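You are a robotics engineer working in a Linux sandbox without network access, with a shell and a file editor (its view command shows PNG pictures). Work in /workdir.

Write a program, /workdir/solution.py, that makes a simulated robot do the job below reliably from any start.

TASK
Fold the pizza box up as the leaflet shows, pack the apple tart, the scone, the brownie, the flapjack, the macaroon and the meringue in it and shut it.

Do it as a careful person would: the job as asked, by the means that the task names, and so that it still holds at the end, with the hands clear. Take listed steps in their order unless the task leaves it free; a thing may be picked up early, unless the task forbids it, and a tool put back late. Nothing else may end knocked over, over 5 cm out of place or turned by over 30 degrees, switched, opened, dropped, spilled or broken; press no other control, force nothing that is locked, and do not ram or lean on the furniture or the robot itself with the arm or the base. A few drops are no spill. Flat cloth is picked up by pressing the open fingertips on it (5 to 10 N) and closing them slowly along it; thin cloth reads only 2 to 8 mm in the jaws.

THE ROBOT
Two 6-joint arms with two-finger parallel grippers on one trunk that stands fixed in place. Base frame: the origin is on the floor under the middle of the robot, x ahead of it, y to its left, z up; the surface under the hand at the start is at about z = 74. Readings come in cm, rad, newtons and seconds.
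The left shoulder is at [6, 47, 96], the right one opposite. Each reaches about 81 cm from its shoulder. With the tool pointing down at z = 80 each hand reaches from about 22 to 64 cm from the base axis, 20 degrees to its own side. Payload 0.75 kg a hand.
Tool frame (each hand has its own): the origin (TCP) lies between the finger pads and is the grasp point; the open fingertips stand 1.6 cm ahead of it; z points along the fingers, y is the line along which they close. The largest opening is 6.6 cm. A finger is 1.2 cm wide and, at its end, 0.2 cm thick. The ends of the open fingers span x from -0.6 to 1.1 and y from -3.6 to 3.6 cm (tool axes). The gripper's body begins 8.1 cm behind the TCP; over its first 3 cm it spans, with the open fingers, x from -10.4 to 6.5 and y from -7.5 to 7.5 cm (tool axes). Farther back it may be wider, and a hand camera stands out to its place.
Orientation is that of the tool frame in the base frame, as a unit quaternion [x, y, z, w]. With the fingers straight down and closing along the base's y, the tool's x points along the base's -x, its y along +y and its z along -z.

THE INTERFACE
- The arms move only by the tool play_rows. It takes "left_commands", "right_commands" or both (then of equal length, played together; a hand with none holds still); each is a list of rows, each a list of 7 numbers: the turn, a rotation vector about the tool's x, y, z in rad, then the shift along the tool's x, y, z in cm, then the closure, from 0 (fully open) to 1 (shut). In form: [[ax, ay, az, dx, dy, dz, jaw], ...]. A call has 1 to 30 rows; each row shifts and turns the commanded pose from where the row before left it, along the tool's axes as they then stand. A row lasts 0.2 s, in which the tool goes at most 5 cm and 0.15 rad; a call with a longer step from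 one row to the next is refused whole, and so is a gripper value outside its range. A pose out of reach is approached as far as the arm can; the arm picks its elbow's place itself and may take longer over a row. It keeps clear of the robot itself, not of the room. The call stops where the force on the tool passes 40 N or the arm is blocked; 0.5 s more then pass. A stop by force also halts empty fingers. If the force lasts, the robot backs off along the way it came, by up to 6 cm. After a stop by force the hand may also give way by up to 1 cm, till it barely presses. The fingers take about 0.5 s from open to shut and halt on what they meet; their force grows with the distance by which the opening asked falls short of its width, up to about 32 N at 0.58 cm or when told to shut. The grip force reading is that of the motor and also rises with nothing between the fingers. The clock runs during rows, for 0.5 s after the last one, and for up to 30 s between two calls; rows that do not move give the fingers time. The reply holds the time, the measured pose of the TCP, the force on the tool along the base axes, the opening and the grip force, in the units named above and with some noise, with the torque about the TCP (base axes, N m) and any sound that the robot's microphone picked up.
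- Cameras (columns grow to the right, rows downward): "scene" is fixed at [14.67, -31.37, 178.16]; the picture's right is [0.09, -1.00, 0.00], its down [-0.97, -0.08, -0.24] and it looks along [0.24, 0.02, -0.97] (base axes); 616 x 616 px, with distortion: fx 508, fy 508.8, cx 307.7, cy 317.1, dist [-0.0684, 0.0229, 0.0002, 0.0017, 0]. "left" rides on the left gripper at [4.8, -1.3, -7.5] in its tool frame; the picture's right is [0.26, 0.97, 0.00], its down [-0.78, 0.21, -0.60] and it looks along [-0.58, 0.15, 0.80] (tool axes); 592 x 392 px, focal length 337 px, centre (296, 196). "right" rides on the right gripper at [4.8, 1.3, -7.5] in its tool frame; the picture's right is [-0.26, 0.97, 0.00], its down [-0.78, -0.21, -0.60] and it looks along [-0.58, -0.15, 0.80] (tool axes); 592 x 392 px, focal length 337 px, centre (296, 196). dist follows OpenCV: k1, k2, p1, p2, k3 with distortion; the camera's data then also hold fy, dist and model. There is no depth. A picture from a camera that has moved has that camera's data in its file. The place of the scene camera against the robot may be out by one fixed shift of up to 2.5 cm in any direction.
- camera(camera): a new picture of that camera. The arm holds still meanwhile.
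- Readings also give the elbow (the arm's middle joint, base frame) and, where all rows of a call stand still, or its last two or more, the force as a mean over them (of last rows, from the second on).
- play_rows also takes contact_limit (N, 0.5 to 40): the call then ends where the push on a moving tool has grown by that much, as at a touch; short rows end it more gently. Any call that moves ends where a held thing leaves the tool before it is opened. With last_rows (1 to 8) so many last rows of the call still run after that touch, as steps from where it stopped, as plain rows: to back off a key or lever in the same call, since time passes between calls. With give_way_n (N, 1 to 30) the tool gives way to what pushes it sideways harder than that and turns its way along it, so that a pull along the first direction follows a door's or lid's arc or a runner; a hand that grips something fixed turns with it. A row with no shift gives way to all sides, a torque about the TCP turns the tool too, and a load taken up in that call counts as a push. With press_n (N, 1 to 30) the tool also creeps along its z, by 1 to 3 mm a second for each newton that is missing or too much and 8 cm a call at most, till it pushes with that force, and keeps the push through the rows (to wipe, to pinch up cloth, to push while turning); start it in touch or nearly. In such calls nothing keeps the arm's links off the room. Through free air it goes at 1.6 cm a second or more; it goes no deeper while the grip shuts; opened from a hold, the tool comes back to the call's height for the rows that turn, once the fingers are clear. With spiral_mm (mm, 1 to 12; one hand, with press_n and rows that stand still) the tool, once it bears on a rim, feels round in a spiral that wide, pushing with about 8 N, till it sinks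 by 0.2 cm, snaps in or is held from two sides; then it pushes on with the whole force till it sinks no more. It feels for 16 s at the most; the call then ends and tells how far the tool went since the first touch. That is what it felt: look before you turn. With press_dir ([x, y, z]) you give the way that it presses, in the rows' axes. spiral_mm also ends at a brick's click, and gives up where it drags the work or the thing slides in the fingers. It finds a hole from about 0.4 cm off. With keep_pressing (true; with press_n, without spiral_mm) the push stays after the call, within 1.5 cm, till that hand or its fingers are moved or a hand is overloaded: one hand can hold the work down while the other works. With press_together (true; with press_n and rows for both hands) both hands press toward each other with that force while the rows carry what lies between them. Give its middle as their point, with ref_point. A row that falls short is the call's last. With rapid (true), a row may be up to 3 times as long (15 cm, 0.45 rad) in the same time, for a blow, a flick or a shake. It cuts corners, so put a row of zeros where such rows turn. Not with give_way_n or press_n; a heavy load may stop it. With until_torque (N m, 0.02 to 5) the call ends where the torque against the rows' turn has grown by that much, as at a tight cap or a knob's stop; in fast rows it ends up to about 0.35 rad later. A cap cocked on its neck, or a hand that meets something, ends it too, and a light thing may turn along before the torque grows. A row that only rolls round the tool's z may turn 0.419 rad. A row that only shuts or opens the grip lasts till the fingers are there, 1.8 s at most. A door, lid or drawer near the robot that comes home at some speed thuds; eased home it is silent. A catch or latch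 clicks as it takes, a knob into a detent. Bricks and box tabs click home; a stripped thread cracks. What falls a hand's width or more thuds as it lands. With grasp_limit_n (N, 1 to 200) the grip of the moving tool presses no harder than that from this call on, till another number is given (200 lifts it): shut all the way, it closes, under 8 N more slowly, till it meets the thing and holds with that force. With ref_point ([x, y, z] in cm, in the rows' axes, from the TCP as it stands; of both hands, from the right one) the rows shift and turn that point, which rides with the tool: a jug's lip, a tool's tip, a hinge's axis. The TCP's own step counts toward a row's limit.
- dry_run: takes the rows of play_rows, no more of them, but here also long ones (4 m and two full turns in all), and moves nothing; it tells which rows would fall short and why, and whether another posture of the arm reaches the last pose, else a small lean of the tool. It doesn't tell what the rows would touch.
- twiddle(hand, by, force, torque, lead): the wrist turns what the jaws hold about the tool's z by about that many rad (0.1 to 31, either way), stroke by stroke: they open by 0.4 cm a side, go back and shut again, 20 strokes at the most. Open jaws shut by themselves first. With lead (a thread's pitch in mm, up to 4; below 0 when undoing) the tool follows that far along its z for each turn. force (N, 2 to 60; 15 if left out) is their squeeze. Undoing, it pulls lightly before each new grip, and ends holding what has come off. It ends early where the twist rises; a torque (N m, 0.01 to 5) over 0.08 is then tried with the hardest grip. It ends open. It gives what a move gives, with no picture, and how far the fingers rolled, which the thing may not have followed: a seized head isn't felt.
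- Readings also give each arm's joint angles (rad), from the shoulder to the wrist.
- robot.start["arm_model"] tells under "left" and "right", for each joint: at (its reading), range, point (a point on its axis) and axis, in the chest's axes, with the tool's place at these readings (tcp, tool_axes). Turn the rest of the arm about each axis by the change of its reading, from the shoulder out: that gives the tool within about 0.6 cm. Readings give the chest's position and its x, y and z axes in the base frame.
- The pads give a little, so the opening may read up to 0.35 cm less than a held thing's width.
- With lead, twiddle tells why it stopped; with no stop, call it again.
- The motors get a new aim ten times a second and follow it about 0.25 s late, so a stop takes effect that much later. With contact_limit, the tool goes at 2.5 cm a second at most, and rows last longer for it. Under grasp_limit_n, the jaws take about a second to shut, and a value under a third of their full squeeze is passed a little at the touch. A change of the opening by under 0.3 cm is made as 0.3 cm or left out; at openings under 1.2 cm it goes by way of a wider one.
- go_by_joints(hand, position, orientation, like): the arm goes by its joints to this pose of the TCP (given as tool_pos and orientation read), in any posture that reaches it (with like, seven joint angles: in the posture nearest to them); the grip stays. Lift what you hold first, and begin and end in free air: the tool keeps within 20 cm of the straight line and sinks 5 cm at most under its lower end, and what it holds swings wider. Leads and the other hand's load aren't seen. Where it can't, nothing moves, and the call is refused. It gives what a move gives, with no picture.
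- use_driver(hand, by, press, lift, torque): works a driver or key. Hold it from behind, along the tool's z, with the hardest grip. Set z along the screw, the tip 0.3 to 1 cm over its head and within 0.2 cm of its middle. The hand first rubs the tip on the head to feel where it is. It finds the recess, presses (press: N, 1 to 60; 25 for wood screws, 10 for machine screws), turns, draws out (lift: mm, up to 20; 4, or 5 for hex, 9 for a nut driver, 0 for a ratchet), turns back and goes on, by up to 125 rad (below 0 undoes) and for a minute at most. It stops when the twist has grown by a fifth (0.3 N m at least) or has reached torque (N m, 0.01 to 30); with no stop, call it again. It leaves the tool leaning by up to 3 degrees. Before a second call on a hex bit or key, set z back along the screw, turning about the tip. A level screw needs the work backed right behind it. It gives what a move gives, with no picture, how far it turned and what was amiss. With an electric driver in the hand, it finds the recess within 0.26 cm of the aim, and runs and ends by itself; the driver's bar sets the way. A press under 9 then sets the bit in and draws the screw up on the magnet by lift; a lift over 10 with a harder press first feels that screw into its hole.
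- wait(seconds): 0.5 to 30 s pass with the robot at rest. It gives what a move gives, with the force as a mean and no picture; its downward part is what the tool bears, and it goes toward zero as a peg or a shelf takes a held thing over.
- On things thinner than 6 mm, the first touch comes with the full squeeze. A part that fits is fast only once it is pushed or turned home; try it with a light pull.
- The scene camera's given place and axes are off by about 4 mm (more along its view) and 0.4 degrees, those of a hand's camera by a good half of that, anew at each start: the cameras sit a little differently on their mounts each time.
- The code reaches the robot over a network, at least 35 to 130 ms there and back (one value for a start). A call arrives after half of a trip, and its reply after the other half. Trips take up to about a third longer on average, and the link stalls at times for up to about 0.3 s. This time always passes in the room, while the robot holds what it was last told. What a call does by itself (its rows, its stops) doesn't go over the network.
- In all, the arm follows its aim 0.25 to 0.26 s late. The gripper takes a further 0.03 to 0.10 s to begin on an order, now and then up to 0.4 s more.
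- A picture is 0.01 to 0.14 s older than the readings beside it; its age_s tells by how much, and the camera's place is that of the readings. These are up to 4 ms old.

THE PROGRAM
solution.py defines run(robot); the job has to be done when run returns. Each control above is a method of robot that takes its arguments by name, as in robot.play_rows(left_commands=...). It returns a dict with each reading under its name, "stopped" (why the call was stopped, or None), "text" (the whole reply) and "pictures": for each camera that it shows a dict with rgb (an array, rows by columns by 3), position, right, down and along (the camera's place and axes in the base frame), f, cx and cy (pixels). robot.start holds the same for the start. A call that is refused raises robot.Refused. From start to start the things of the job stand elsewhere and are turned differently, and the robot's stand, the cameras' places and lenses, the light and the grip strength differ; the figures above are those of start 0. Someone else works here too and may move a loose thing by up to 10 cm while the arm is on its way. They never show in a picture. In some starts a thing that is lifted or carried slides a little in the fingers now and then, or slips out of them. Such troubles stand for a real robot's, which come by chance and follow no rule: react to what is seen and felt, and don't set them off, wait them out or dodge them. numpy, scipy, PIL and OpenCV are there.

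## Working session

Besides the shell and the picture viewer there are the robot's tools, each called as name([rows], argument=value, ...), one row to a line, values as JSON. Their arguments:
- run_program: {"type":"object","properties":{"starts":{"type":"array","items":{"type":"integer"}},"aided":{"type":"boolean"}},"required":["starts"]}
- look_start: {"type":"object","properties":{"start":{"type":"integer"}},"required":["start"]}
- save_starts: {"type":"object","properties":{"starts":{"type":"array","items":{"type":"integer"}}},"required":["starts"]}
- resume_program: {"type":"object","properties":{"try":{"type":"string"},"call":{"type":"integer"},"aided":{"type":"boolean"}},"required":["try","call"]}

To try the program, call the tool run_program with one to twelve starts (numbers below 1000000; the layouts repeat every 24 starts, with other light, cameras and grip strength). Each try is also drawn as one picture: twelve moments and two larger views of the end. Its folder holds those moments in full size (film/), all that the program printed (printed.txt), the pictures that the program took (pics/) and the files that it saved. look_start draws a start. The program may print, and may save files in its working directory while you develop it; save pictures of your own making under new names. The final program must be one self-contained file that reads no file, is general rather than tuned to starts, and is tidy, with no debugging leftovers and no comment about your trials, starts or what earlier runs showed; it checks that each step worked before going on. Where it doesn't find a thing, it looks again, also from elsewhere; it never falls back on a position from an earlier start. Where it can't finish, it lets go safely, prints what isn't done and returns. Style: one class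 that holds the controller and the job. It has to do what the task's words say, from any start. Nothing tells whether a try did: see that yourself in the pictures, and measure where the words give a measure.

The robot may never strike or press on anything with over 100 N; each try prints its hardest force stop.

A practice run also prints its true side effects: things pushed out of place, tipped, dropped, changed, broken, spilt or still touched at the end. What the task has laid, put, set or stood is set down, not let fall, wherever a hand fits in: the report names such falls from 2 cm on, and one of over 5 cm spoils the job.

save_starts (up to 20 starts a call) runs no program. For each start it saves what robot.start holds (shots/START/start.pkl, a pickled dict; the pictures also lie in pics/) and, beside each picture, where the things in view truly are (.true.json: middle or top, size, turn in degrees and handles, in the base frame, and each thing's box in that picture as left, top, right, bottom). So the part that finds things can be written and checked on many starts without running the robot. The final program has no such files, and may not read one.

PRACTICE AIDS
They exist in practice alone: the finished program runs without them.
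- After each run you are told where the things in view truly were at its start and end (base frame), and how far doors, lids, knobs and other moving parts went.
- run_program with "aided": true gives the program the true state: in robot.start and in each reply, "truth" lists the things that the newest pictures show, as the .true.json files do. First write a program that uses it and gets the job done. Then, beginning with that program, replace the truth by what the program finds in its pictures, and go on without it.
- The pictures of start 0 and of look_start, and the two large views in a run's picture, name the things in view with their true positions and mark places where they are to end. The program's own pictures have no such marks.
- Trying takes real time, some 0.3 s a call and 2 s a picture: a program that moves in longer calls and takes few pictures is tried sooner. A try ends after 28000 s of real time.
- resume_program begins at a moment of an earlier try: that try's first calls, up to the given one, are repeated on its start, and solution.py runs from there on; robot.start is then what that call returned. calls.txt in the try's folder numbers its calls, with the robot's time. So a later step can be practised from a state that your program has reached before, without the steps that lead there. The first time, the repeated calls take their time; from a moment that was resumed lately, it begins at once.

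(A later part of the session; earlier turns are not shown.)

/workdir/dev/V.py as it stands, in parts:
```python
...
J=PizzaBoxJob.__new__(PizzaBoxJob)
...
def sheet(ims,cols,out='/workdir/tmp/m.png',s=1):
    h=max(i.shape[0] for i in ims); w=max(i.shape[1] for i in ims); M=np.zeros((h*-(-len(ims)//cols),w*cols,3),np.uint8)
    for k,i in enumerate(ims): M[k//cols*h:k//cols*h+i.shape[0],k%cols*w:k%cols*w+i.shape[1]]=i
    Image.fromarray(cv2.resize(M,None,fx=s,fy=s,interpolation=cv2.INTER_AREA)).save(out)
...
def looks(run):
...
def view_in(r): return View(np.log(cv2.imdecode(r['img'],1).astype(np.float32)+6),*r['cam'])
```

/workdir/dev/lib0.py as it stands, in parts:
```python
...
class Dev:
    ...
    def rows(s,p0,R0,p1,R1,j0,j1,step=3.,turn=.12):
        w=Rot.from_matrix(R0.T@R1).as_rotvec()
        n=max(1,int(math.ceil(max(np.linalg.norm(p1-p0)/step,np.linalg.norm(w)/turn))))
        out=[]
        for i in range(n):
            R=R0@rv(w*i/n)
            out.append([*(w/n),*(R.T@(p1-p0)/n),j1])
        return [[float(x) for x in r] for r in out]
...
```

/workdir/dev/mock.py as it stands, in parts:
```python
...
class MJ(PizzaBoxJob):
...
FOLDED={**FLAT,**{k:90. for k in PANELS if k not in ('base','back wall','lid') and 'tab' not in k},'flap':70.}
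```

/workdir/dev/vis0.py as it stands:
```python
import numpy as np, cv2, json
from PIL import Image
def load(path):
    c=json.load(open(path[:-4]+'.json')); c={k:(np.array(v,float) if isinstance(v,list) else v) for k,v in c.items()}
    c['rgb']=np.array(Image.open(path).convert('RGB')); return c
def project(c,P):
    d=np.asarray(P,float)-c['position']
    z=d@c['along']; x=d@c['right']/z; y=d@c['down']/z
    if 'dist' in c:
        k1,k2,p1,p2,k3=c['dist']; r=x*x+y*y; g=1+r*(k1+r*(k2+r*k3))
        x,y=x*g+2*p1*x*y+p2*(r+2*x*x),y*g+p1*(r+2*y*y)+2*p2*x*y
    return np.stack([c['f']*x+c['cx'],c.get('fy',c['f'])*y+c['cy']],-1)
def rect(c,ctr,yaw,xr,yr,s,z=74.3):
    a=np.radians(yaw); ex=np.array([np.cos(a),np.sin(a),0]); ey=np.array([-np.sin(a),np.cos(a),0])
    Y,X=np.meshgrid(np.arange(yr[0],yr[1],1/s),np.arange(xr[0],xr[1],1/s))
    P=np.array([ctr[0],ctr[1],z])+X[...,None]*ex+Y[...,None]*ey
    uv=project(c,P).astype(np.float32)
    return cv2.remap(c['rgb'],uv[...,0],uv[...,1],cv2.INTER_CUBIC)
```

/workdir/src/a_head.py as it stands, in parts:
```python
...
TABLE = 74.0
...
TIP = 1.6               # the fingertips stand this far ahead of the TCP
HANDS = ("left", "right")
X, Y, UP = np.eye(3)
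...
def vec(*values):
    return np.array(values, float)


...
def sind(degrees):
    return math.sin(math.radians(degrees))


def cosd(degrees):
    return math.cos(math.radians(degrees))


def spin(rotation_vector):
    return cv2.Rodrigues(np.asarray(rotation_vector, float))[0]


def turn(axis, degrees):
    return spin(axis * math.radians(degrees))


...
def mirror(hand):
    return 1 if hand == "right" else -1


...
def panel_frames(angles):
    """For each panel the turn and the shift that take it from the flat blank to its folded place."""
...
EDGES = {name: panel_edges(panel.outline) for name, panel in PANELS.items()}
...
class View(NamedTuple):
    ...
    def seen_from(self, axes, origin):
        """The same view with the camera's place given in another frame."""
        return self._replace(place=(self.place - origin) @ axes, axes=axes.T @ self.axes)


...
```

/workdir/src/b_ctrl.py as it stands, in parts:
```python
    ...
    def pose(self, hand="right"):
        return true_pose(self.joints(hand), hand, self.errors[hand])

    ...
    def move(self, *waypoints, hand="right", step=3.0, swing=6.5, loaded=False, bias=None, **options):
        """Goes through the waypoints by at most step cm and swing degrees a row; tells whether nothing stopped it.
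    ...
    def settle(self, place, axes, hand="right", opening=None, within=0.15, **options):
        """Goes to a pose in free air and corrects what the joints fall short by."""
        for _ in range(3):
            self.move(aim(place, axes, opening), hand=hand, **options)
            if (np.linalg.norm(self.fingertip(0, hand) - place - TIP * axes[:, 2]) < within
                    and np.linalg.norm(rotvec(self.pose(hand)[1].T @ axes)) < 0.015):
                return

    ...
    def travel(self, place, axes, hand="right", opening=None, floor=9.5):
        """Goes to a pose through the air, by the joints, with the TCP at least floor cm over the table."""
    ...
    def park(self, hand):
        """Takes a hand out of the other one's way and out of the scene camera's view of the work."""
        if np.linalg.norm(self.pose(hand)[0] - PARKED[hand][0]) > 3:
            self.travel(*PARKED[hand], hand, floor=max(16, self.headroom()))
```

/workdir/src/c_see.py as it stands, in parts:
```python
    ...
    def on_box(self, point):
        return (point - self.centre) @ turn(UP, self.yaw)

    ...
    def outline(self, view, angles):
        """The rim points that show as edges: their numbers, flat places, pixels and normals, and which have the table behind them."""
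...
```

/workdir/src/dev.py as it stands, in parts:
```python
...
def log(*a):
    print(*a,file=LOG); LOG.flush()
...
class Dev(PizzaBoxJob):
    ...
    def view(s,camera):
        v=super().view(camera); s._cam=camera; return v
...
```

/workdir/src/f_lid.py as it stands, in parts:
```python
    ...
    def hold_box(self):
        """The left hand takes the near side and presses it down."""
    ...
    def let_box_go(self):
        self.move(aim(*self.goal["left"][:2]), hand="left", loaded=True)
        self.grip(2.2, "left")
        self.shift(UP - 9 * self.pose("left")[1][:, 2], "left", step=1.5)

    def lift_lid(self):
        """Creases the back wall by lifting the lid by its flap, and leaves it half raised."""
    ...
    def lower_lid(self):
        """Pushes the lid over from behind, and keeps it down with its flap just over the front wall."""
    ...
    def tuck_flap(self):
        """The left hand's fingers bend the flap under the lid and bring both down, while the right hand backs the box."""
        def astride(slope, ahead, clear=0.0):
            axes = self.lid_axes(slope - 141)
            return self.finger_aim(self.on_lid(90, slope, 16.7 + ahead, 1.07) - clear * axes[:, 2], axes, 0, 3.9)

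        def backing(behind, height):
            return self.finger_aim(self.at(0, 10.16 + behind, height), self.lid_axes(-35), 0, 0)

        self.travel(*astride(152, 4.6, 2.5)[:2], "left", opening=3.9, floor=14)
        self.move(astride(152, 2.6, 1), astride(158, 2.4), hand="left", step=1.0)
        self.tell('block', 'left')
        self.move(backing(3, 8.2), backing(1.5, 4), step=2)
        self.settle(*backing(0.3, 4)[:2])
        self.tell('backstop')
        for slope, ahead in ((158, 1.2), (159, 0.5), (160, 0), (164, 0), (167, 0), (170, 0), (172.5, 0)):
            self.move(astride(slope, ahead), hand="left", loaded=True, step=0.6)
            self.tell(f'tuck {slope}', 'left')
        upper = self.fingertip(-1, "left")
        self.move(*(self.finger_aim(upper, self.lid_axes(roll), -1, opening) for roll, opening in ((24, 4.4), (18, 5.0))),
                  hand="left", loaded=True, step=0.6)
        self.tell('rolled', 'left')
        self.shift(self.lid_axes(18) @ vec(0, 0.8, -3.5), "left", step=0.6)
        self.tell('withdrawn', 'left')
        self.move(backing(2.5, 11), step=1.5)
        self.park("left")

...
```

```bash
cd /workdir; for k in 58; do echo "=== $k"; awk '/mark pack/{p=1} p{print}' runs/091_start$k/log.txt | sed -E 's/ M\[[^]]*\]//; s/ (Rs|Ls|Rfe|Lfe|Fw|Wt|Iw|Rbe|Lbe)=-?[0-9]+//g' | cut -c1-150 | grep -v calibrate | head -70; done; cat dev/mock.py tmp/m1.py; ls runs/091_start50/film
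```

```text
=== 58
== mark pack at call 1091, t=1771.2
1095 LOOK72 q 0.81 err [0.1  0.04] -0.2 
-- slide_box right side 40 -9 190 t=1781
1097 astride: op 2.45/0 F[0 0 0] [-1.3 1. 2.9][1.1 1. 2.9] box 41.0,-42.2,177.6
1098 gripped: op 0.19/33 F[-1 0 4] [-0.2 1.1 2.9][0. 1.1 2.9] box 41.0,-42.2,177.6
1100 carried: op 0.19/34 F[2 3 -2] [-0.1 1. 2.8][0. 1. 2.8] box 40.0,-9.1,189.5
1104 LOOK73 q 0.81 err [0.14 0.1 ] -0.3/90
1107 LOOK74 q 0.70 err [0.13 0.03] -0.2 
errors left [ 1.8 -0.3  0.5 -1.  -0.2 -1.3  1.9 -0.4  2.1  1.2 -0.1  0.9 -0.3 -0.8 -0.4  0.8  0.1]
-- hold_box t=1845
1130 astride: op 2.29/0 F[-1 2 1] [1. -4.3 3.2][-1.3 -4.3 3.2] box 40.0,-9.1,189.5
1132 held: op 0.19/33 F[2 -5 7] [0.1 -4.2 3.2][-0.1 -4.2 3.2] box 40.2,-9.1,189.0
-- lift_lid t=1854
1134 astride: op 4.00/0 F[0 0 1] [-11.9 36.9 1.3][-11.8 33. 2.4] box 40.2,-9.1,188.9 Fl=76 Lw=94
1135 gripped: op 0.19/33 F[0 1 6] [-11.7 35. 1.8][-11.7 34.8 1.8] box 40.2,-9.1,189.0 Fl=74 Lw=94
1136 lift 33: op 0.19/33 F[0 2 -5] [-11.5 30.4 14.9][-11.5 30.2 14.8] box 40.2,-9.0,189.5 Bw=23 Fl=64 Lid=12 Lw=94
1137 lift 67: op 0.19/33 F[-4 -3 -4] [-11.6 19.2 23.6][-11.6 19. 23.5] box 40.1,-9.0,189.3 Bw=56 Fl=62 Lid=11 Lw=94
1138 lift 100: op 0.19/33 F[-4 -7 -5] [-11.7 5.5 25.1][-11.7 5.4 25. ] box 40.2,-8.9,189.5 Bw=90 Fl=51 Lid=9 Lw=94
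1140 back: op 0.19/33 F[3 3 -2] [-11.5 26.6 18.2][-11.5 26.5 18. ] box 40.2,-8.9,189.5 Bw=43 Fl=91 Lw=94
1141 off: op 3.04/0 F[0 0 -3] [-11.6 25.7 23.8][-11.6 23. 22.3] box 40.2,-8.9,189.5 Bw=32 Fl=77
1144 LOOK75 q 0.76 err [0.23 0.09] 0.4 Bw=30/32 Fl=80/77?
-- lower_lid t=1880
1146 behind: op 0.00/23 F[1 0 1] [-10. 30.7 6.5][-10. 30.7 6.5] box 40.2,-8.9,189.5 Bw=32 Fl=77 Lw=94
1147 push 112: op 0.00/23 F[-3 -4 0] [-9.9 4.3 21.1][-9.9 4.3 21.1] box 40.2,-8.9,189.5 Bw=90 Fl=77 Lid=20 Lw=94
1151 push 152: op 0.00/24 F[-2 -4 0] [-10.1 -4.3 13.9][-10.1 -4.3 13.9] box 40.2,-8.9,189.3 Bw=90 Rw=95 Fl=77 Lid=59 Lw=94
1152 slid: op 0.00/24 F[3 2 0] [-9.9 1.1 10.4][-9.9 1.1 10.4] box 40.1,-8.9,189.2 Bw=90 Rw=95 Fl=77 Lid=60 Lw=94
-- tuck_flap t=1902
1154 block: op 3.88/0 F[5 -4 -2] [-9.7 -6.5 11.6][-9.8 -10.2 10.5] box 40.3,-9.2,191.3 Bw=91 Rw=95 Fl=77 Lid=70 Lw=94
1158 backstop: op 0.00/24 F[1 -1 -3] [-9.2 10.3 3.9][-9.2 10.3 3.9] box 40.3,-8.9,191.8 Bw=90 Fl=77 Lid=69
1159 tuck 158: op 3.91/1 F[-4 6 2] [-9.9 -5.1 11.6][-10. -8.9 10.5] box 40.3,-8.9,191.5 Bw=90 Fl=93 Lid=69
1160 tuck 159: op 3.91/1 F[-4 5 2] [-9.9 -4.5 11.1][-9.9 -8.2 9.9] box 40.4,-8.9,191.2 Bw=89 Fl=109 Lid=71
1161 tuck 160: op 3.91/2 F[0 2 3] [-9.9 -4.2 10.7][-10. -7.9 9.5] box 40.4,-8.9,190.9 Bw=88 Fl=118 Lid=74
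1162 tuck 164: op 3.94/2 F[4 -3 1] [-9.9 -4.7 9. ][-9.9 -8.3 7.5] box 40.4,-8.9,190.9 Bw=88 Fl=116 Lid=80
1163 tuck 167: op 3.94/2 F[3 -2 0] [-9.9 -4.9 8.3][-10. -8.4 6.6] box 40.4,-8.9,190.9 Bw=88 Fl=116 Lid=82
1164 tuck 170: op 3.94/2 F[3 -2 -1] [-9.9 -5.1 7.6][-10. -8.5 5.7] box 40.4,-8.9,190.9 Bw=88 Fl=116 Lid=85
1165 tuck 172.5: op 3.91/1 F[2 0 0] [-9.9 -5.2 7. ][-10. -8.5 4.9] box 40.4,-8.9,190.9 Bw=88 Fl=116 Lid=87
1166 rolled: op 5.02/0 F[-2 4 1] [-9.9 -4.6 7.2][-10. -9.4 5.6] box 40.4,-8.6,190.7 Bw=88 Fl=91 Lid=86
1167 withdrawn: op 5.02/0 F[3 -4 -1] [-9.9 -6.1 9.5][-9.9 -10.9 8. ] box 40.2,-8.1,190.9 Bw=87 Fl=90
-- press_lid t=1930
1172 pressed: op 0.00/24 F[1 0 9] [-9.5 -6.1 4.7][-9.5 -6.1 4.7] box 40.2,-8.1,191.0 Bw=89 Rw=95 Fl=87 Lid=93
1173 off: op 0.00/24 F[0 0 -1] [-9.8 -6.2 11.5][-9.8 -6.2 11.5] box 40.2,-8.1,191.3 Bw=88 Rw=95 Fl=85 Lid=94 Lw=94
1176 LOOK76 q 0.55 err [0.15 0.11] -0.4 Lid=87/94
   CHEAT lid 87 -> 94
== mark shut_box at call 1177, t=1945.7
ALL DONE
time 1954.4
exec(open('/workdir/dev/V.py').read())
class Mock:
    class Refused(Exception): pass
    def __init__(s):
        st=pickle.load(open('/workdir/shots/0/start.pkl','rb')); s.r=dict(st); s.start=st; s.t=0; s.worst=[]; s.tag=''; s.held={h:0 for h in HANDS}
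        s.p={h:(vec(*st[h+'_tool_pos']),Rotation.from_quat(st[h+'_orientation']).as_matrix()) for h in HANDS}
        s.q={h:np.delete(vec(*st[h+'_joint angles']),2) for h in HANDS}
    def play_rows(s,**k):
        for h in HANDS:
            for row in k.get(h+'_commands',[]):
                p,R=s.p[h]; s.p[h]=p,R=p+R@vec(*row[3:6]),R@spin(row[:3]); s.t+=0.2
                q=inverse_kinematics(p,R,h,s.q[h]); 
                s.worst.append((joint_margin(q),None if q is None else abs(q[4]),s.tag,h,p,q)); s.q[h]=s.q[h] if q is None else q
                p2,R2=forward_kinematics(s.q[h]+gravity_sag(s.q[h]),h)
                s.r={**s.r,h+'_tool_pos':p2,h+'_orientation':Rotation.from_matrix(R2).as_quat(),h+'_joint angles':np.insert(s.q[h]+gravity_sag(s.q[h]),2,0),h+'_opening':max(OPEN*(1-row[6]),s.held[h])}
        s.t+=0.6; s.r={**s.r,'stopped':None,'text':'','time':s.t}; return s.r
    def wait(s,seconds): s.t+=seconds; return s.r
    def camera(s,camera): return s.start
class MJ(PizzaBoxJob):
    verbose=False
    def tell(s,tag='',hand='right'):
        s.robot.tag=tag
        if s.verbose: print(tag,hand,np.round(s.on_box(s.fingertip(-1,hand)),1),np.round(s.on_box(s.fingertip(1,hand)),1),np.round(s.joints(hand),2))
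FOLDED={**FLAT,**{k:90. for k in PANELS if k not in ('base','back wall','lid') and 'tab' not in k},'flap':70.}
exec(open('/workdir/dev/mock.py').read())
def trial(x,y,yaw,verbose=False):
    r=Mock(); j=MJ(r); j.verbose=verbose; j.park('left'); j.park('right'); j.angles=dict(FOLDED); j.centre,j.yaw=vec(x,y,TABLE),yaw; out=[]
    for f in (j.hold_box,j.lift_lid,j.lower_lid,j.tuck_flap,j.press_lid):
        r.worst=[]
        try: f()
        except Unfinished as e: out.append(f'{f.__name__[:4]} FAIL     '); j.angles['back wall']=30.; continue
        w=min(r.worst,key=lambda w:w[0]); w2=min(r.worst,key=lambda w:w[1] or 0)
        out.append(f"{f.__name__[:4]} {w[0]:5.2f}{w[3][0]}{int(np.argmin(np.minimum(w[5]-JOINT_RANGE[:,0],JOINT_RANGE[:,1]-w[5]))) if w[5] is not None else '-'} {w2[1] or 0:.2f}")
    return ' | '.join(out)
if __name__=='__main__' and len(sys.argv)<2:
  for yaw in (195,205,215):
    for x in (35,38,41):
        for y in (-20,-17,-14,-11): print(x,y,yaw,trial(x,y,yaw))
00_0s.png
01_49s.png
02_127s.png
03_198s.png
04_381s.png
05_582s.png
06_795s.png
07_977s.png
08_1338s.png
09_1528s.png
10_1850s.png
11_1939s.png
```

```bash
cd /workdir; cat > dev/coll.py <<'E'
exec(open('/workdir/dev/mock.py').read())
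def body(opening,hand):
    P=[]
    for s in (-1,1):
        for z in np.linspace(1.6,-8.1,11):
            k=(1.6-z)/9.7
            for x in (-0.6-1.6*k,1.1+1.2*k):
                for t in (0,0.3+2.2*k): P.append((x,s*(opening/2+t),z,0))
    for x in (-2.3,2.3):
        for y in np.linspace(-7.5,7.5,11):
            for z in (-8.1,-11): P.append((x,y,z,1))
    for x,z in ((-10.3,-9.4),(-6.4,-11.2),(-11.3,-11.5),(-8.3,-10.3)):
        for y in (-2.1,0,2.1): P.append((x,y,z,2))
    for x in (3.5,6.5):
        for y in (-1.5,1.5):
            for z in (-7.5,-10.5): P.append((x,y+1.3*mirror(hand),z,3))
    for z in (-12,-14,-16,-18,-20):
        for a in range(0,360,45): P.append((3*cosd(a),3*sind(a),z,4))
    P=np.array(P); return P[:,:3],P[:,3].astype(int)
PART=['finger','rail','block','camera','wrist']
def clearance(j,p,R,opening,hand,angles,skip=()):
    P,part=body(opening,hand); W=j.on_box(p+P@R.T); best=(99,)
    for name,(axes,shift) in panel_frames(angles).items():
        if name in skip: continue
        L=(W-shift)@axes; c,_,n=EDGES[name]
        d=np.hypot(np.maximum((L@n.T-np.sum(c*n,axis=1)).max(axis=1),0),np.maximum(np.abs(L[:,2]-.15)-.15,0))
        k=d.argmin(); best=min(best,(round(float(d[k]),1),name,PART[part[k]]))
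    return best
class Rec(Mock):
    def __init__(s): super().__init__(); s.rows=[]
    def play_rows(s,**k):
        for h in HANDS:
            for row in k.get(h+'_commands',[]):
                before=s.p[h]; o=s.r[h+'_opening']; super().play_rows(**{h+'_commands':[row]})
                for part in (1/3,2/3,1): s.rows.append((s.tag,h,before[0]+(s.p[h][0]-before[0])*part,before[1]@spin(np.array(row[:3])*part),o+(s.r[h+'_opening']-o)*part))
        return s.r
E
cat > tmp/m4.py <<'E'
exec(open('/workdir/dev/coll.py').read())
r=Rec(); j=MJ(r); j.park('left'); j.park('right'); j.angles=dict(FOLDED); j.centre,j.yaw=vec(40,-9,TABLE),189.5
j.hold_box(); j.lift_lid(); j.angles['back wall']=32.; j.lower_lid(); r.rows=[]; j.tuck_flap()
A={**FOLDED,'back wall':91,'lid':59,'flap':68,'right wing':94,'left wing':94}
for tag,h,p,R,o in r.rows[::2]:
    if tag=='slid': print(tag,h,j.on_box(p+TIP*R[:,2]).round(1),(R[:,2]@turn(UP,j.yaw)).round(2),(R[:,1]@turn(UP,j.yaw)).round(2),clearance(j,p,R,o,h,A))
E
python3 tmp/m4.py
```

```text
slid left [ 9.3 -9.3 14.3] [-0.    0.76 -0.65] [-1. -0.  0.] (0.8, 'flap', 'finger')
slid left [ 9.4 -8.6 14.2] [ 0.02  0.76 -0.65] [-1.   -0.01 -0.04] (0.2, 'flap', 'finger')
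slid left [ 9.6 -8.1 14.6] [ 0.04  0.76 -0.65] [-1.   -0.02 -0.08] (0.1, 'flap', 'finger')
slid left [ 9.7 -7.6 14.9] [ 0.06  0.76 -0.64] [-0.99 -0.02 -0.12] (0.0, 'flap', 'finger')
slid left [ 9.9 -7.2 15.2] [ 0.08  0.77 -0.64] [-0.99 -0.03 -0.16] (0.0, 'flap', 'finger')
slid left [10.  -6.8 15.4] [ 0.1   0.76 -0.64] [-0.98 -0.04 -0.19] (0.0, 'flap', 'finger')
slid left [10.2 -6.5 15.7] [ 0.12  0.76 -0.64] [-0.97 -0.04 -0.23] (0.0, 'flap', 'finger')
slid left [10.3 -6.1 15.9] [ 0.13  0.76 -0.64] [-0.96 -0.05 -0.26] (0.0, 'flap', 'finger')
slid left [10.4 -5.9 16.1] [ 0.15  0.75 -0.64] [-0.95 -0.06 -0.3 ] (0.0, 'flap', 'finger')
slid left [10.5 -5.6 16.3] [ 0.17  0.75 -0.64] [-0.94 -0.08 -0.33] (0.0, 'lid', 'finger')
slid left [10.6 -5.4 16.5] [ 0.18  0.74 -0.65] [-0.93 -0.09 -0.36] (0.0, 'lid', 'finger')
slid left [10.6 -5.2 16.6] [ 0.19  0.73 -0.65] [-0.91 -0.11 -0.39] (0.2, 'lid', 'finger')
slid left [10.6 -5.1 16.7] [ 0.21  0.72 -0.66] [-0.9  -0.13 -0.42] (0.3, 'lid', 'finger')
slid left [10.6 -4.9 16.8] [ 0.22  0.71 -0.67] [-0.88 -0.15 -0.45] (0.4, 'lid', 'finger')
slid left [10.6 -4.8 16.9] [ 0.23  0.7  -0.68] [-0.87 -0.17 -0.47] (0.5, 'lid', 'finger')
slid left [10.6 -4.8 17. ] [ 0.24  0.69 -0.69] [-0.85 -0.19 -0.49] (0.5, 'lid', 'finger')
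slid left [10.5 -4.7 17. ] [ 0.25  0.67 -0.7 ] [-0.83 -0.22 -0.51] (0.5, 'lid', 'finger')
slid left [10.4 -4.7 17. ] [ 0.25  0.66 -0.71] [-0.82 -0.25 -0.52] (0.5, 'lid', 'finger')
slid left [10.2 -4.7 17. ] [ 0.26  0.65 -0.72] [-0.8  -0.28 -0.54] (0.5, 'lid', 'finger')
slid left [10.1 -4.7 17.1] [ 0.26  0.63 -0.73] [-0.78 -0.31 -0.55] (0.5, 'lid', 'finger')
slid left [ 9.9 -4.8 17. ] [ 0.26  0.61 -0.74] [-0.76 -0.35 -0.55] (0.4, 'lid', 'finger')
slid left [ 9.6 -4.9 17. ] [ 0.26  0.6  -0.76] [-0.74 -0.38 -0.56] (0.4, 'lid', 'finger')
slid left [ 9.4 -4.9 17. ] [ 0.26  0.58 -0.77] [-0.71 -0.42 -0.56] (0.4, 'flap', 'finger')
slid left [ 9.1 -5.1 17. ] [ 0.26  0.56 -0.79] [-0.69 -0.46 -0.56] (0.4, 'flap', 'finger')
slid left [ 8.7 -5.2 17. ] [ 0.25  0.54 -0.8 ] [-0.67 -0.5  -0.55] (0.5, 'flap', 'finger')
slid left [ 8.4 -5.3 16.9] [ 0.25  0.52 -0.81] [-0.64 -0.54 -0.54] (0.6, 'flap', 'finger')
slid left [ 8.  -5.5 16.9] [ 0.24  0.51 -0.83] [-0.61 -0.58 -0.53] (0.8, 'flap', 'finger')
slid left [ 7.5 -5.7 16.9] [ 0.23  0.49 -0.84] [-0.59 -0.62 -0.52] (0.8, 'flap', 'finger')
slid left [ 7.1 -5.8 16.9] [ 0.22  0.47 -0.86] [-0.56 -0.66 -0.5 ] (0.8, 'flap', 'finger')
slid left [ 6.6 -6.1 16.8] [ 0.21  0.45 -0.87] [-0.52 -0.7  -0.48] (0.9, 'flap', 'finger')
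slid left [ 6.1 -6.3 16.8] [ 0.19  0.43 -0.88] [-0.49 -0.74 -0.46] (1.1, 'flap', 'finger')
slid left [ 5.6 -6.5 16.8] [ 0.18  0.41 -0.9 ] [-0.45 -0.78 -0.44] (1.4, 'flap', 'finger')
slid left [ 5.  -6.8 16.9] [ 0.16  0.38 -0.91] [-0.41 -0.81 -0.42] (1.6, 'flap', 'finger')
slid left [ 4.4 -7.  16.9] [ 0.14  0.36 -0.92] [-0.37 -0.84 -0.39] (1.9, 'flap', 'finger')
slid left [ 3.8 -7.3 16.9] [ 0.12  0.34 -0.93] [-0.32 -0.87 -0.36] (2.2, 'flap', 'finger')
slid left [ 3.1 -7.6 17. ] [ 0.1   0.32 -0.94] [-0.28 -0.9  -0.34] (2.5, 'flap', 'finger')
slid left [ 2.5 -7.9 17.1] [ 0.08  0.3  -0.95] [-0.23 -0.92 -0.31] (2.7, 'flap', 'finger')
slid left [ 1.8 -8.2 17.2] [ 0.06  0.28 -0.96] [-0.17 -0.94 -0.28] (2.7, 'flap', 'finger')
slid left [ 1.1 -8.5 17.3] [ 0.03  0.25 -0.97] [-0.12 -0.96 -0.26] (2.8, 'flap', 'finger')
slid left [ 0.4 -8.9 17.5] [ 0.01  0.23 -0.97] [-0.06 -0.97 -0.23] (2.9, 'flap', 'finger')
slid left [-0.3 -9.2 17.6] [-0.01  0.21 -0.98] [ 0.   -0.98 -0.21] (3.0, 'flap', 'finger')
slid left [-0.3 -9.2 17.6] [-0.01  0.21 -0.98] [ 0.   -0.98 -0.21] (3.0, 'flap', 'finger')
slid left [-0.3 -9.  17.5] [-0.01  0.21 -0.98] [ 0.   -0.98 -0.21] (2.8, 'flap', 'finger')
slid left [-0.1 -8.4 17.1] [-0.01  0.21 -0.98] [-0.   -0.98 -0.21] (2.5, 'flap', 'finger')
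slid left [-0.1 -8.  16.8] [-0.01  0.22 -0.98] [-0.   -0.98 -0.22] (2.2, 'lid', 'finger')
slid left [-0.  -7.5 16.4] [-0.01  0.22 -0.97] [-0.   -0.97 -0.22] (2.1, 'lid', 'finger')
slid left [ 0.  -7.1 16.1] [-0.01  0.23 -0.97] [-0.01 -0.97 -0.23] (1.8, 'flap', 'finger')
slid left [ 0.  -7.3 16.1] [-0.01  0.25 -0.97] [-0.01 -0.97 -0.25] (1.9, 'flap', 'finger')
slid left [ 0.  -7.4 15.9] [-0.01  0.27 -0.96] [-0.01 -0.96 -0.27] (1.7, 'lid', 'finger')
slid left [-0.  -7.4 15.4] [-0.02  0.28 -0.96] [-0.01 -0.96 -0.28] (1.3, 'lid', 'finger')
slid left [-0.  -7.5 14.9] [-0.02  0.3  -0.95] [-0.01 -0.95 -0.3 ] (0.9, 'lid', 'finger')
slid left [-0.  -7.5 14.4] [-0.02  0.32 -0.95] [-0.01 -0.95 -0.32] (0.4, 'lid', 'finger')
slid left [-0.1 -7.6 13.9] [-0.02  0.33 -0.94] [-0.01 -0.94 -0.33] (0.0, 'lid', 'finger')
```

View /workdir/runs/091_start58/film.png

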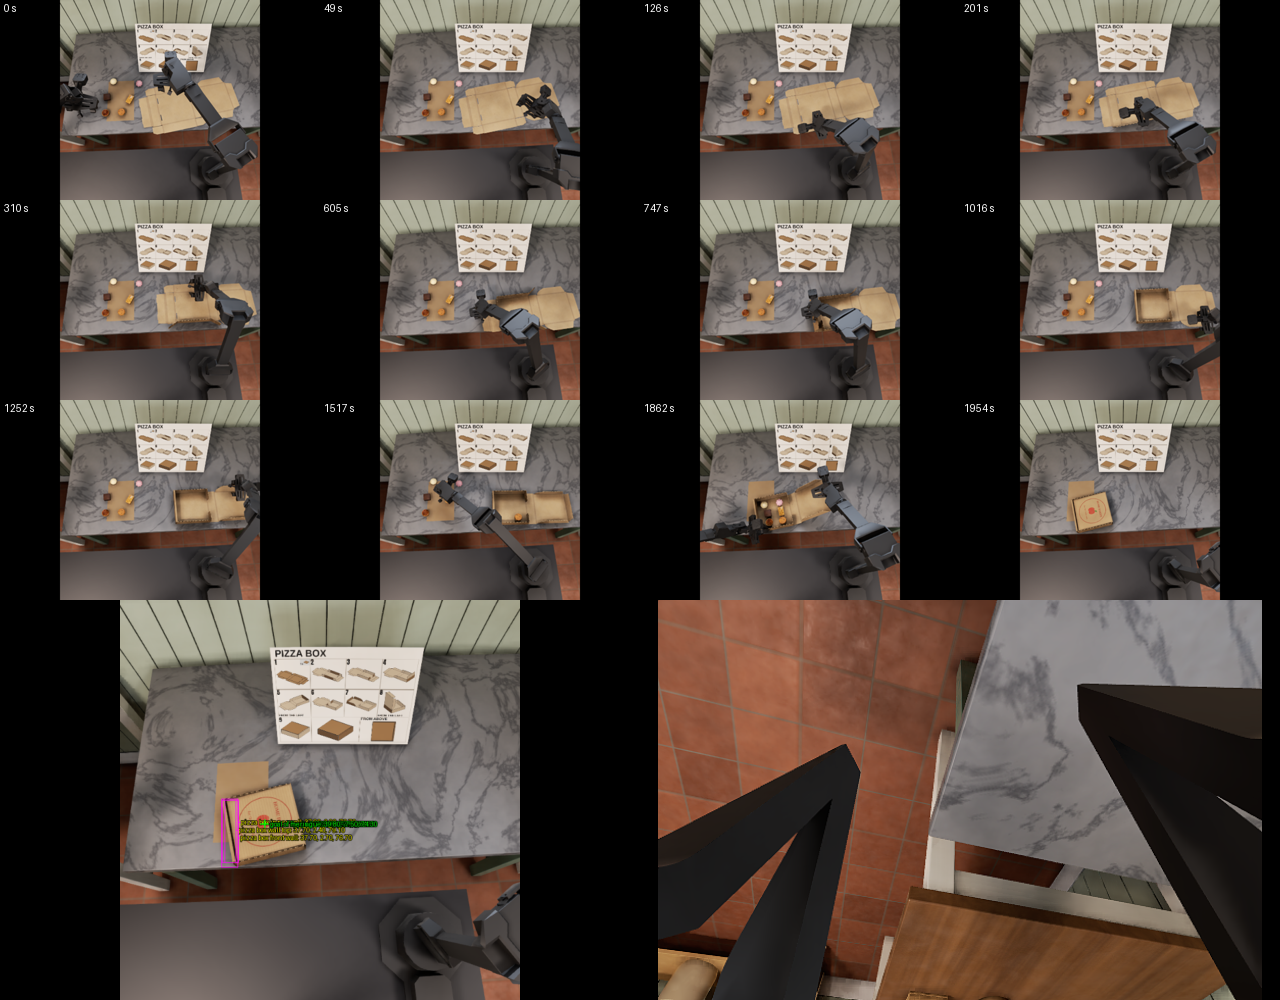

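```bash
cd /workdir; python3 - <<'E'
p='src/f_lid.py'; s=open(p).read()
s=s.replace('''        self.shift(UP - 9 * self.pose("left")[1][:, 2], "left", step=1.5)''','''        self.shift(UP - 15 * self.pose("left")[1][:, 2], "left", step=1.5)''')
s=s.replace('''        self.travel(*astride(152, 4.6, 2.5)[:2], "left", opening=3.9, floor=14)
        self.move(astride(152, 2.6, 1), astride(158, 2.4), hand="left", step=1.0)''','''        self.travel(*astride(152, 11, 1)[:2], "left", opening=3.9, floor=17)
        self.settle(*astride(152, 4.6, 2.5)[:2], "left")
        self.move(astride(152, 2.6, 1), astride(158, 2.4), hand="left", step=1.0)''')
open(p,'w').write(s)
E
sed -i 's/r.rows\[::2\]/r.rows[::7]/' tmp/m4.py; python3 tmp/m4.py; python3 - <<'E'
import glob,re
for f in sorted(glob.glob('/workdir/runs/091*/log.txt')):
    L=open(f).read().split('\n'); last=''
    for i,l in enumerate(L):
        if l.startswith('--'): last=l[3:22]
        if ' LOOK' in l and i+1<len(L) and 'CHEAT' in L[i+1]:
            print(f.split('/')[-2][-2:],last.ljust(20),l.split(' ',1)[1][:90])
E
```

```text
slid left [  9.3 -13.9  18.1] [-0.    0.75 -0.66] [-1. -0.  0.] (6.6, 'flap', 'finger')
slid left [  9.6 -12.4  18.4] [ 0.06  0.74 -0.66] [-0.99 -0.05 -0.14] (5.8, 'flap', 'finger')
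slid left [  9.7 -11.5  18.9] [ 0.11  0.72 -0.68] [-0.96 -0.11 -0.27] (5.5, 'flap', 'finger')
slid left [  9.6 -11.   19.1] [ 0.15  0.69 -0.71] [-0.91 -0.19 -0.38] (5.2, 'right wing', 'finger')
slid left [  9.2 -10.8  19.1] [ 0.18  0.64 -0.74] [-0.84 -0.29 -0.45] (4.7, 'right wing', 'finger')
slid left [  8.5 -10.8  19. ] [ 0.19  0.59 -0.79] [-0.76 -0.42 -0.5 ] (4.3, 'right wing', 'finger')
slid left [  7.4 -11.2  18.9] [ 0.18  0.53 -0.83] [-0.66 -0.56 -0.5 ] (4.4, 'right wing', 'finger')
slid left [  6.  -11.7  18.7] [ 0.16  0.46 -0.88] [-0.55 -0.7  -0.46] (5.3, 'right wing', 'finger')
slid left [  4.3 -12.4  18.7] [ 0.12  0.38 -0.92] [-0.4  -0.83 -0.39] (5.8, 'flap', 'finger')
slid left [  2.2 -13.3  18.7] [ 0.06  0.3  -0.95] [-0.23 -0.92 -0.31] (6.1, 'flap', 'finger')
slid left [ -0.  -14.4  19. ] [-0.    0.22 -0.98] [-0.03 -0.98 -0.22] (6.8, 'flap', 'finger')
slid left [ -0.1 -11.9  18.7] [-0.01  0.21 -0.98] [-0.   -0.98 -0.21] (5.1, 'flap', 'finger')
slid left [-0.2 -9.2 18.1] [-0.01  0.22 -0.98] [-0.   -0.98 -0.22] (3.6, 'flap', 'finger')
slid left [-0.2 -7.9 16.8] [-0.02  0.22 -0.98] [-0.   -0.98 -0.22] (2.3, 'flap', 'finger')
slid left [-0.1 -7.4 16.1] [-0.02  0.26 -0.97] [-0.01 -0.97 -0.26] (1.9, 'lid', 'finger')
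slid left [-0.2 -7.6 14.4] [-0.02  0.32 -0.95] [-0.01 -0.95 -0.32] (0.4, 'lid', 'finger')
48 prise front wall 0.  LOOK24 q 0.77 err [0.04 0.3 ] 0.3 Fw=28/21 Iw=40/46
48 prise front wall 27  LOOK25 q 0.78 err [0.08 0.46] 0.2 Fw=47/40 Iw=34/45
48 slide_box right sid  LOOK27 q 0.89 err [ 0.01 -0.89] 0.5 Rs=93/92
48 find_box t=904       LOOK29 q 0.84 err [0.02 0.42] 0.3 Fw=48/41 Iw=35/46
48 find_box t=937       LOOK30 q 0.75 err [0.23 2.73] 0.0 Fw=75/41 Iw=73/46
48 slide_box right sid  LOOK31 q 0.88 err [ 0.08 -0.65] 0.3 Rs=93/92
48 slide_box right sid  LOOK32 q 0.84 err [-0.06  0.29] 0.2 Fw=45/40 Iw=39/46
48 find_box t=1004      LOOK33 q 0.82 err [0.06 0.42] 0.1 Fw=47/41 Iw=72/46
48 find_box t=1045      LOOK34 q 0.77 err [0.09 2.86] 0.1 Fw=76/41 Iw=71/46
48 slide_box right sid  LOOK35 q 0.89 err [ 0.06 -0.63] 0.0 Rs=92/92
49 fold_over left side  LOOK6 q 0.84 err [ 0.03 -0.09] 0.3 Ls=79/89
49 prise inner wall 0.  LOOK22 q 0.76 err [-0.07  0.18] -0.2 Iw=26/14
49 prise inner wall 16  LOOK23 q 0.74 err [-0.15  0.24] 0.0 Iw=36/25
49 find_box t=948       LOOK30 q 0.67 err [-0.21  1.35] -0.1 Fw=53/37 Iw=13/59
49 find_box t=1078      LOOK34 q 0.77 err [0.14 0.9 ] -0.4 Fw=47/37 Iw=90/59
49 find_box t=1163      LOOK37 q 0.71 err [0.24 2.15] -0.6 Fw=61/36 Iw=92/59
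50 fold_over left side  LOOK11 q 0.72 err [ 2.23 -0.1 ] -0.5 Ls=97/69
50 fold_over left side  LOOK12 q 0.68 err [0.45 0.05] -0.3 Ls=98/87
50 prise front wall 21  LOOK27 q 0.89 err [ 0.1  -0.39] -0.6 Fw=42/49 Iw=34/31
50 slide_box right sid  LOOK29 q 0.83 err [-0.03  0.28] -0.4 Fw=53/48 Iw=17/31
50 find_box t=878       LOOK30 q 0.90 err [ 0.01 -0.03] -0.4 Fw=88/90 Iw=98/100
50 seat_front t=886     LOOK31 q 0.90 err [ 0.05 -0.1 ] -0.5 Fw=88/89 Iw=98/89
50 press_lid t=1917     LOOK79 q 0.53 err [-2.95  3.73] 13.3 Lid=87/48
51 fold_over left side  LOOK5 q 0.39 err [-0.32  4.35] 1.7 Ls=93/87
51 slide_box left side  LOOK6 q 0.65 err [ 0.52 -0.06] -0.2 Ls=99/87
51 find_box t=812       LOOK24 q 0.78 err [-0.45  3.2 ] -0.7 Fw=78/41 Iw=35/44
51 slide_box right sid  LOOK26 q 0.77 err [0.06 0.07] -0.3 Fw=41/40 Iw=112/44
51 find_box t=911       LOOK27 q 0.82 err [ 0.01 -0.16] -0.5 Fw=87/90 Iw=98/104
51 seat_front t=920     LOOK28 q 0.83 err [-0.03 -0.13] -0.4 Fw=87/89 Iw=98/88
51 fold_over right win  LOOK39 q 0.85 err [-0.16  0.1 ] -0.4 Rw=78/95
51 slide_box right sid  LOOK69 q 0.54 err [-0.01  0.07] -1.2 
51 press_lid t=1940     LOOK71 q 0.54 err [-6.74  3.79] 15.2 Lid=93/54
52 fold_over left side  LOOK11 q 0.86 err [0.14 0.21] -0.1 Ls=80/70
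52 slide_box right sid  LOOK29 q 0.87 err [ 0.05 -0.67] 0.1 Rs=92/92
52 find_box t=957       LOOK32 q 0.76 err [0.12 2.69] -0.1 Fw=74/43 Iw=70/44
52 slide_box right sid  LOOK33 q 0.86 err [ 0.07 -0.62] -0.1 Rs=90/91
52 slide_box right sid  LOOK37 q 0.86 err [ 0.02 -0.83] 0.2 Rs=90/90
53 find_box t=850       LOOK27 q 0.75 err [-0.08  3.  ] 0.1 Fw=91/52 Iw=95/71
53 find_box t=949       LOOK31 q 0.77 err [0.2  2.18] 0.1 Fw=76/52 Iw=16/71
53 slide_box right sid  LOOK32 q 0.87 err [0.17 1.  ] 0.2 Rs=91/91
54 fold_over left side  LOOK4 q 0.73 err [ 1.78 -1.11] 0.1 Ls=96/71
54 find_box t=896       LOOK28 q 0.84 err [0.02 0.14] 0.3 Fw=47/44 Iw=39/45
54 find_box t=954       LOOK31 q 0.73 err [0.15 2.41] -0.1 Fw=74/44 Iw=74/45
54 find_box t=996       LOOK32 q 0.79 err [0.13 3.  ] 0.1 Fw=80/44 Iw=71/45
54 slide_box right sid  LOOK33 q 0.85 err [ 0.09 -0.7 ] 0.1 Rs=87/89
54 slide_box right sid  LOOK34 q 0.84 err [-0.01  0.4 ] 0.2 Fw=50/43 Iw=71/45
54 find_box t=1062      LOOK35 q 0.82 err [-0.03  0.29] 0.4 Fw=50/43 Iw=33/45
54 find_box t=1105      LOOK36 q 0.84 err [0.   0.23] 0.2 Fw=47/43 Iw=38/45
55 swing_ear right fro  LOOK14 q 0.80 err [-0.02  0.11] -0.4 Rfe=99/86 Rs=93/92
55 prise front wall 24  LOOK27 q 0.80 err [ 0.15 -0.52] -0.7 Fw=36/43 Iw=55/40
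55 find_box t=916       LOOK30 q 0.55 err [0.07 2.93] -0.2 Fw=78/43 Iw=25/41
55 find_box t=972       LOOK31 q 0.70 err [0.09 2.86] -0.5 Fw=78/43 Iw=66/41
55 find_box t=1053      LOOK34 q 0.46 err [0.18 2.49] -0.5 Fw=74/43 Iw=101/41
55 find_box t=1108      LOOK35 q 0.60 err [0.23 2.33] -0.7 Fw=73/43 Iw=73/41
55 find_box t=1190      LOOK38 q 0.66 err [0.17 0.94] -0.6 Fw=57/43 Iw=80/41
56 fold_over left side  LOOK6 q 0.65 err [ 0.42 -0.23] 0.4 Ls=97/87
56 fold_over right sid  LOOK12 q 0.72 err [-0.24  0.11] -0.5 Rs=80/27
56 prise front wall 0.  LOOK27 q 0.81 err [-0.21  0.04] -0.5 Fw=26/22 Iw=41/39
56 find_box t=881       LOOK29 q 0.64 err [-0.23  2.74] -0.3 Fw=75/42 Iw=70/39
56 slide_box right sid  LOOK30 q 0.84 err [ 0.02 -0.55] -0.1 Rs=90/91
56 find_box t=974       LOOK32 q 0.66 err [0.08 2.58] -0.1 Fw=74/42 Iw=69/39
56 slide_box right sid  LOOK34 q 0.77 err [-0.07 -0.9 ] 0.1 Rs=87/89
56 find_box t=1086      LOOK36 q 0.73 err [0.13 2.54] -0.2 Fw=73/42 Iw=68/39
56 slide_box right sid  LOOK38 q 0.83 err [-0.02 -0.75] 0.0 Rs=85/87
57 prise front wall 28  LOOK28 q 0.91 err [ 0.12 -0.48] -0.7 Fw=40/48 Iw=43/44
57 slide_box right sid  LOOK29 q 0.23 err [0.15 9.55] -1.6 Rs=83/92
57 slide_box right sid  LOOK31 q 0.85 err [0.05 0.31] -0.1 Fw=52/47 Iw=28/44
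57 find_box t=998       LOOK36 q 0.84 err [0.1  0.21] -0.4 Fw=54/50 Iw=78/68
58 fold_over left side  LOOK12 q 0.70 err [ 0.08 -0.04] -0.6 Ls=75/62
58 find_box t=812       LOOK26 q 0.88 err [ 0.05 -0.33] -0.4 Fw=85/90 Iw=120/101
58 seat_front t=823     LOOK27 q 0.87 err [ 0.02 -0.17] -0.5 Fw=86/89 Iw=119/87
58 fold_over right win  LOOK41 q 0.86 err [0.22 0.06] 0.1 Rw=81/95
58 fold_over left wing  LOOK45 q 0.69 err [ 0.1  -0.02] 0.2 Lw=80/72
58 press_lid t=1930     LOOK76 q 0.55 err [0.15 0.11] -0.4 Lid=87/94
59 fold_over right sid  LOOK5 q 0.58 err [ 0.04 -0.86] 0.1 Rs=66/67
59 fold_over right sid  LOOK7 q 0.50 err [ 0.04 -0.97] 0.3 Rs=92/94
59 prise inner wall 18  LOOK21 q 0.66 err [0.04 0.21] -0.4 Iw=37/26
59 find_box t=821       LOOK27 q 0.64 err [-0.03  0.75] 0.1 Fw=56/45 Iw=18/57
59 slide_box right sid  LOOK28 q 0.88 err [ 0.2  -0.49] 0.0 Rs=92/94
59 find_box t=902       LOOK30 q 0.77 err [0.23 2.51] 0.2 Fw=75/45 Iw=78/57
59 find_box t=952       LOOK31 q 0.79 err [0.12 0.47] 0.2 Fw=52/45 Iw=22/57
59 find_box t=999       LOOK32 q 0.77 err [0.15 0.74] 0.3 Fw=55/45 Iw=18/57
59 slide_box right sid  LOOK33 q 0.89 err [ 0.15 -0.48] 0.1 Rs=89/92
59 slide_box right sid  LOOK34 q 0.80 err [0.13 0.62] 0.2 Fw=53/45 Iw=23/57
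59 find_box t=1076      LOOK35 q 0.71 err [ 0.17 -0.17] 0.3 Fw=42/45 Iw=59/64
59 find_box t=1125      LOOK36 q 0.79 err [0.1  0.42] 0.4 Fw=51/45 Iw=28/64
```

```bash
cd /workdir; cat > dev/show.py <<'E'
exec(open('/workdir/dev/V.py').read())
def wire(im,view,pose,angles,col):
    v=view.seen_from(*pose); which,_,pix,_,tab=J.outline(v,angles)
    for p in pix: cv2.circle(im,tuple(np.round(p*16).astype(int).tolist()),18,col,-1,cv2.LINE_AA,4)
def true_state(r):
    A={**r['before'][2],**{k:v for k,v in r['angles'].items() if k in r['fresh']}}
    return (turn(UP,r['box'][1]),r['box'][0]),A
if __name__=='__main__':
    R={r['id']:r for r in looks(sys.argv[1])}; ims=[]
    for a in sys.argv[2:]:
        s,n=a.split('#'); r=[v for k,v in R.items() if k.endswith(f'start{s}#{n}')][0]; v=view_in(r)
        im=np.clip(np.exp(v.colours)-6,0,255).astype(np.uint8)
        if 'box' in r: wire(im,v,*true_state(r),(0,255,0))
        if 'fit' in r: wire(im,v,r['fit'][0],r['fit'][1],(255,0,0))
        cv2.putText(im,a+(f" q{r['fit'][2]:.2f}" if 'fit' in r else ''),(4,im.shape[0]-6),0,0.5,(255,255,0),1); ims.append(im)
    sheet(ims,3)
E
python3 dev/show.py 091 50#11 51#5 54#4 56#12 49#6 52#11 58#41 53#27 57#29
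```

```text
(no output)
```

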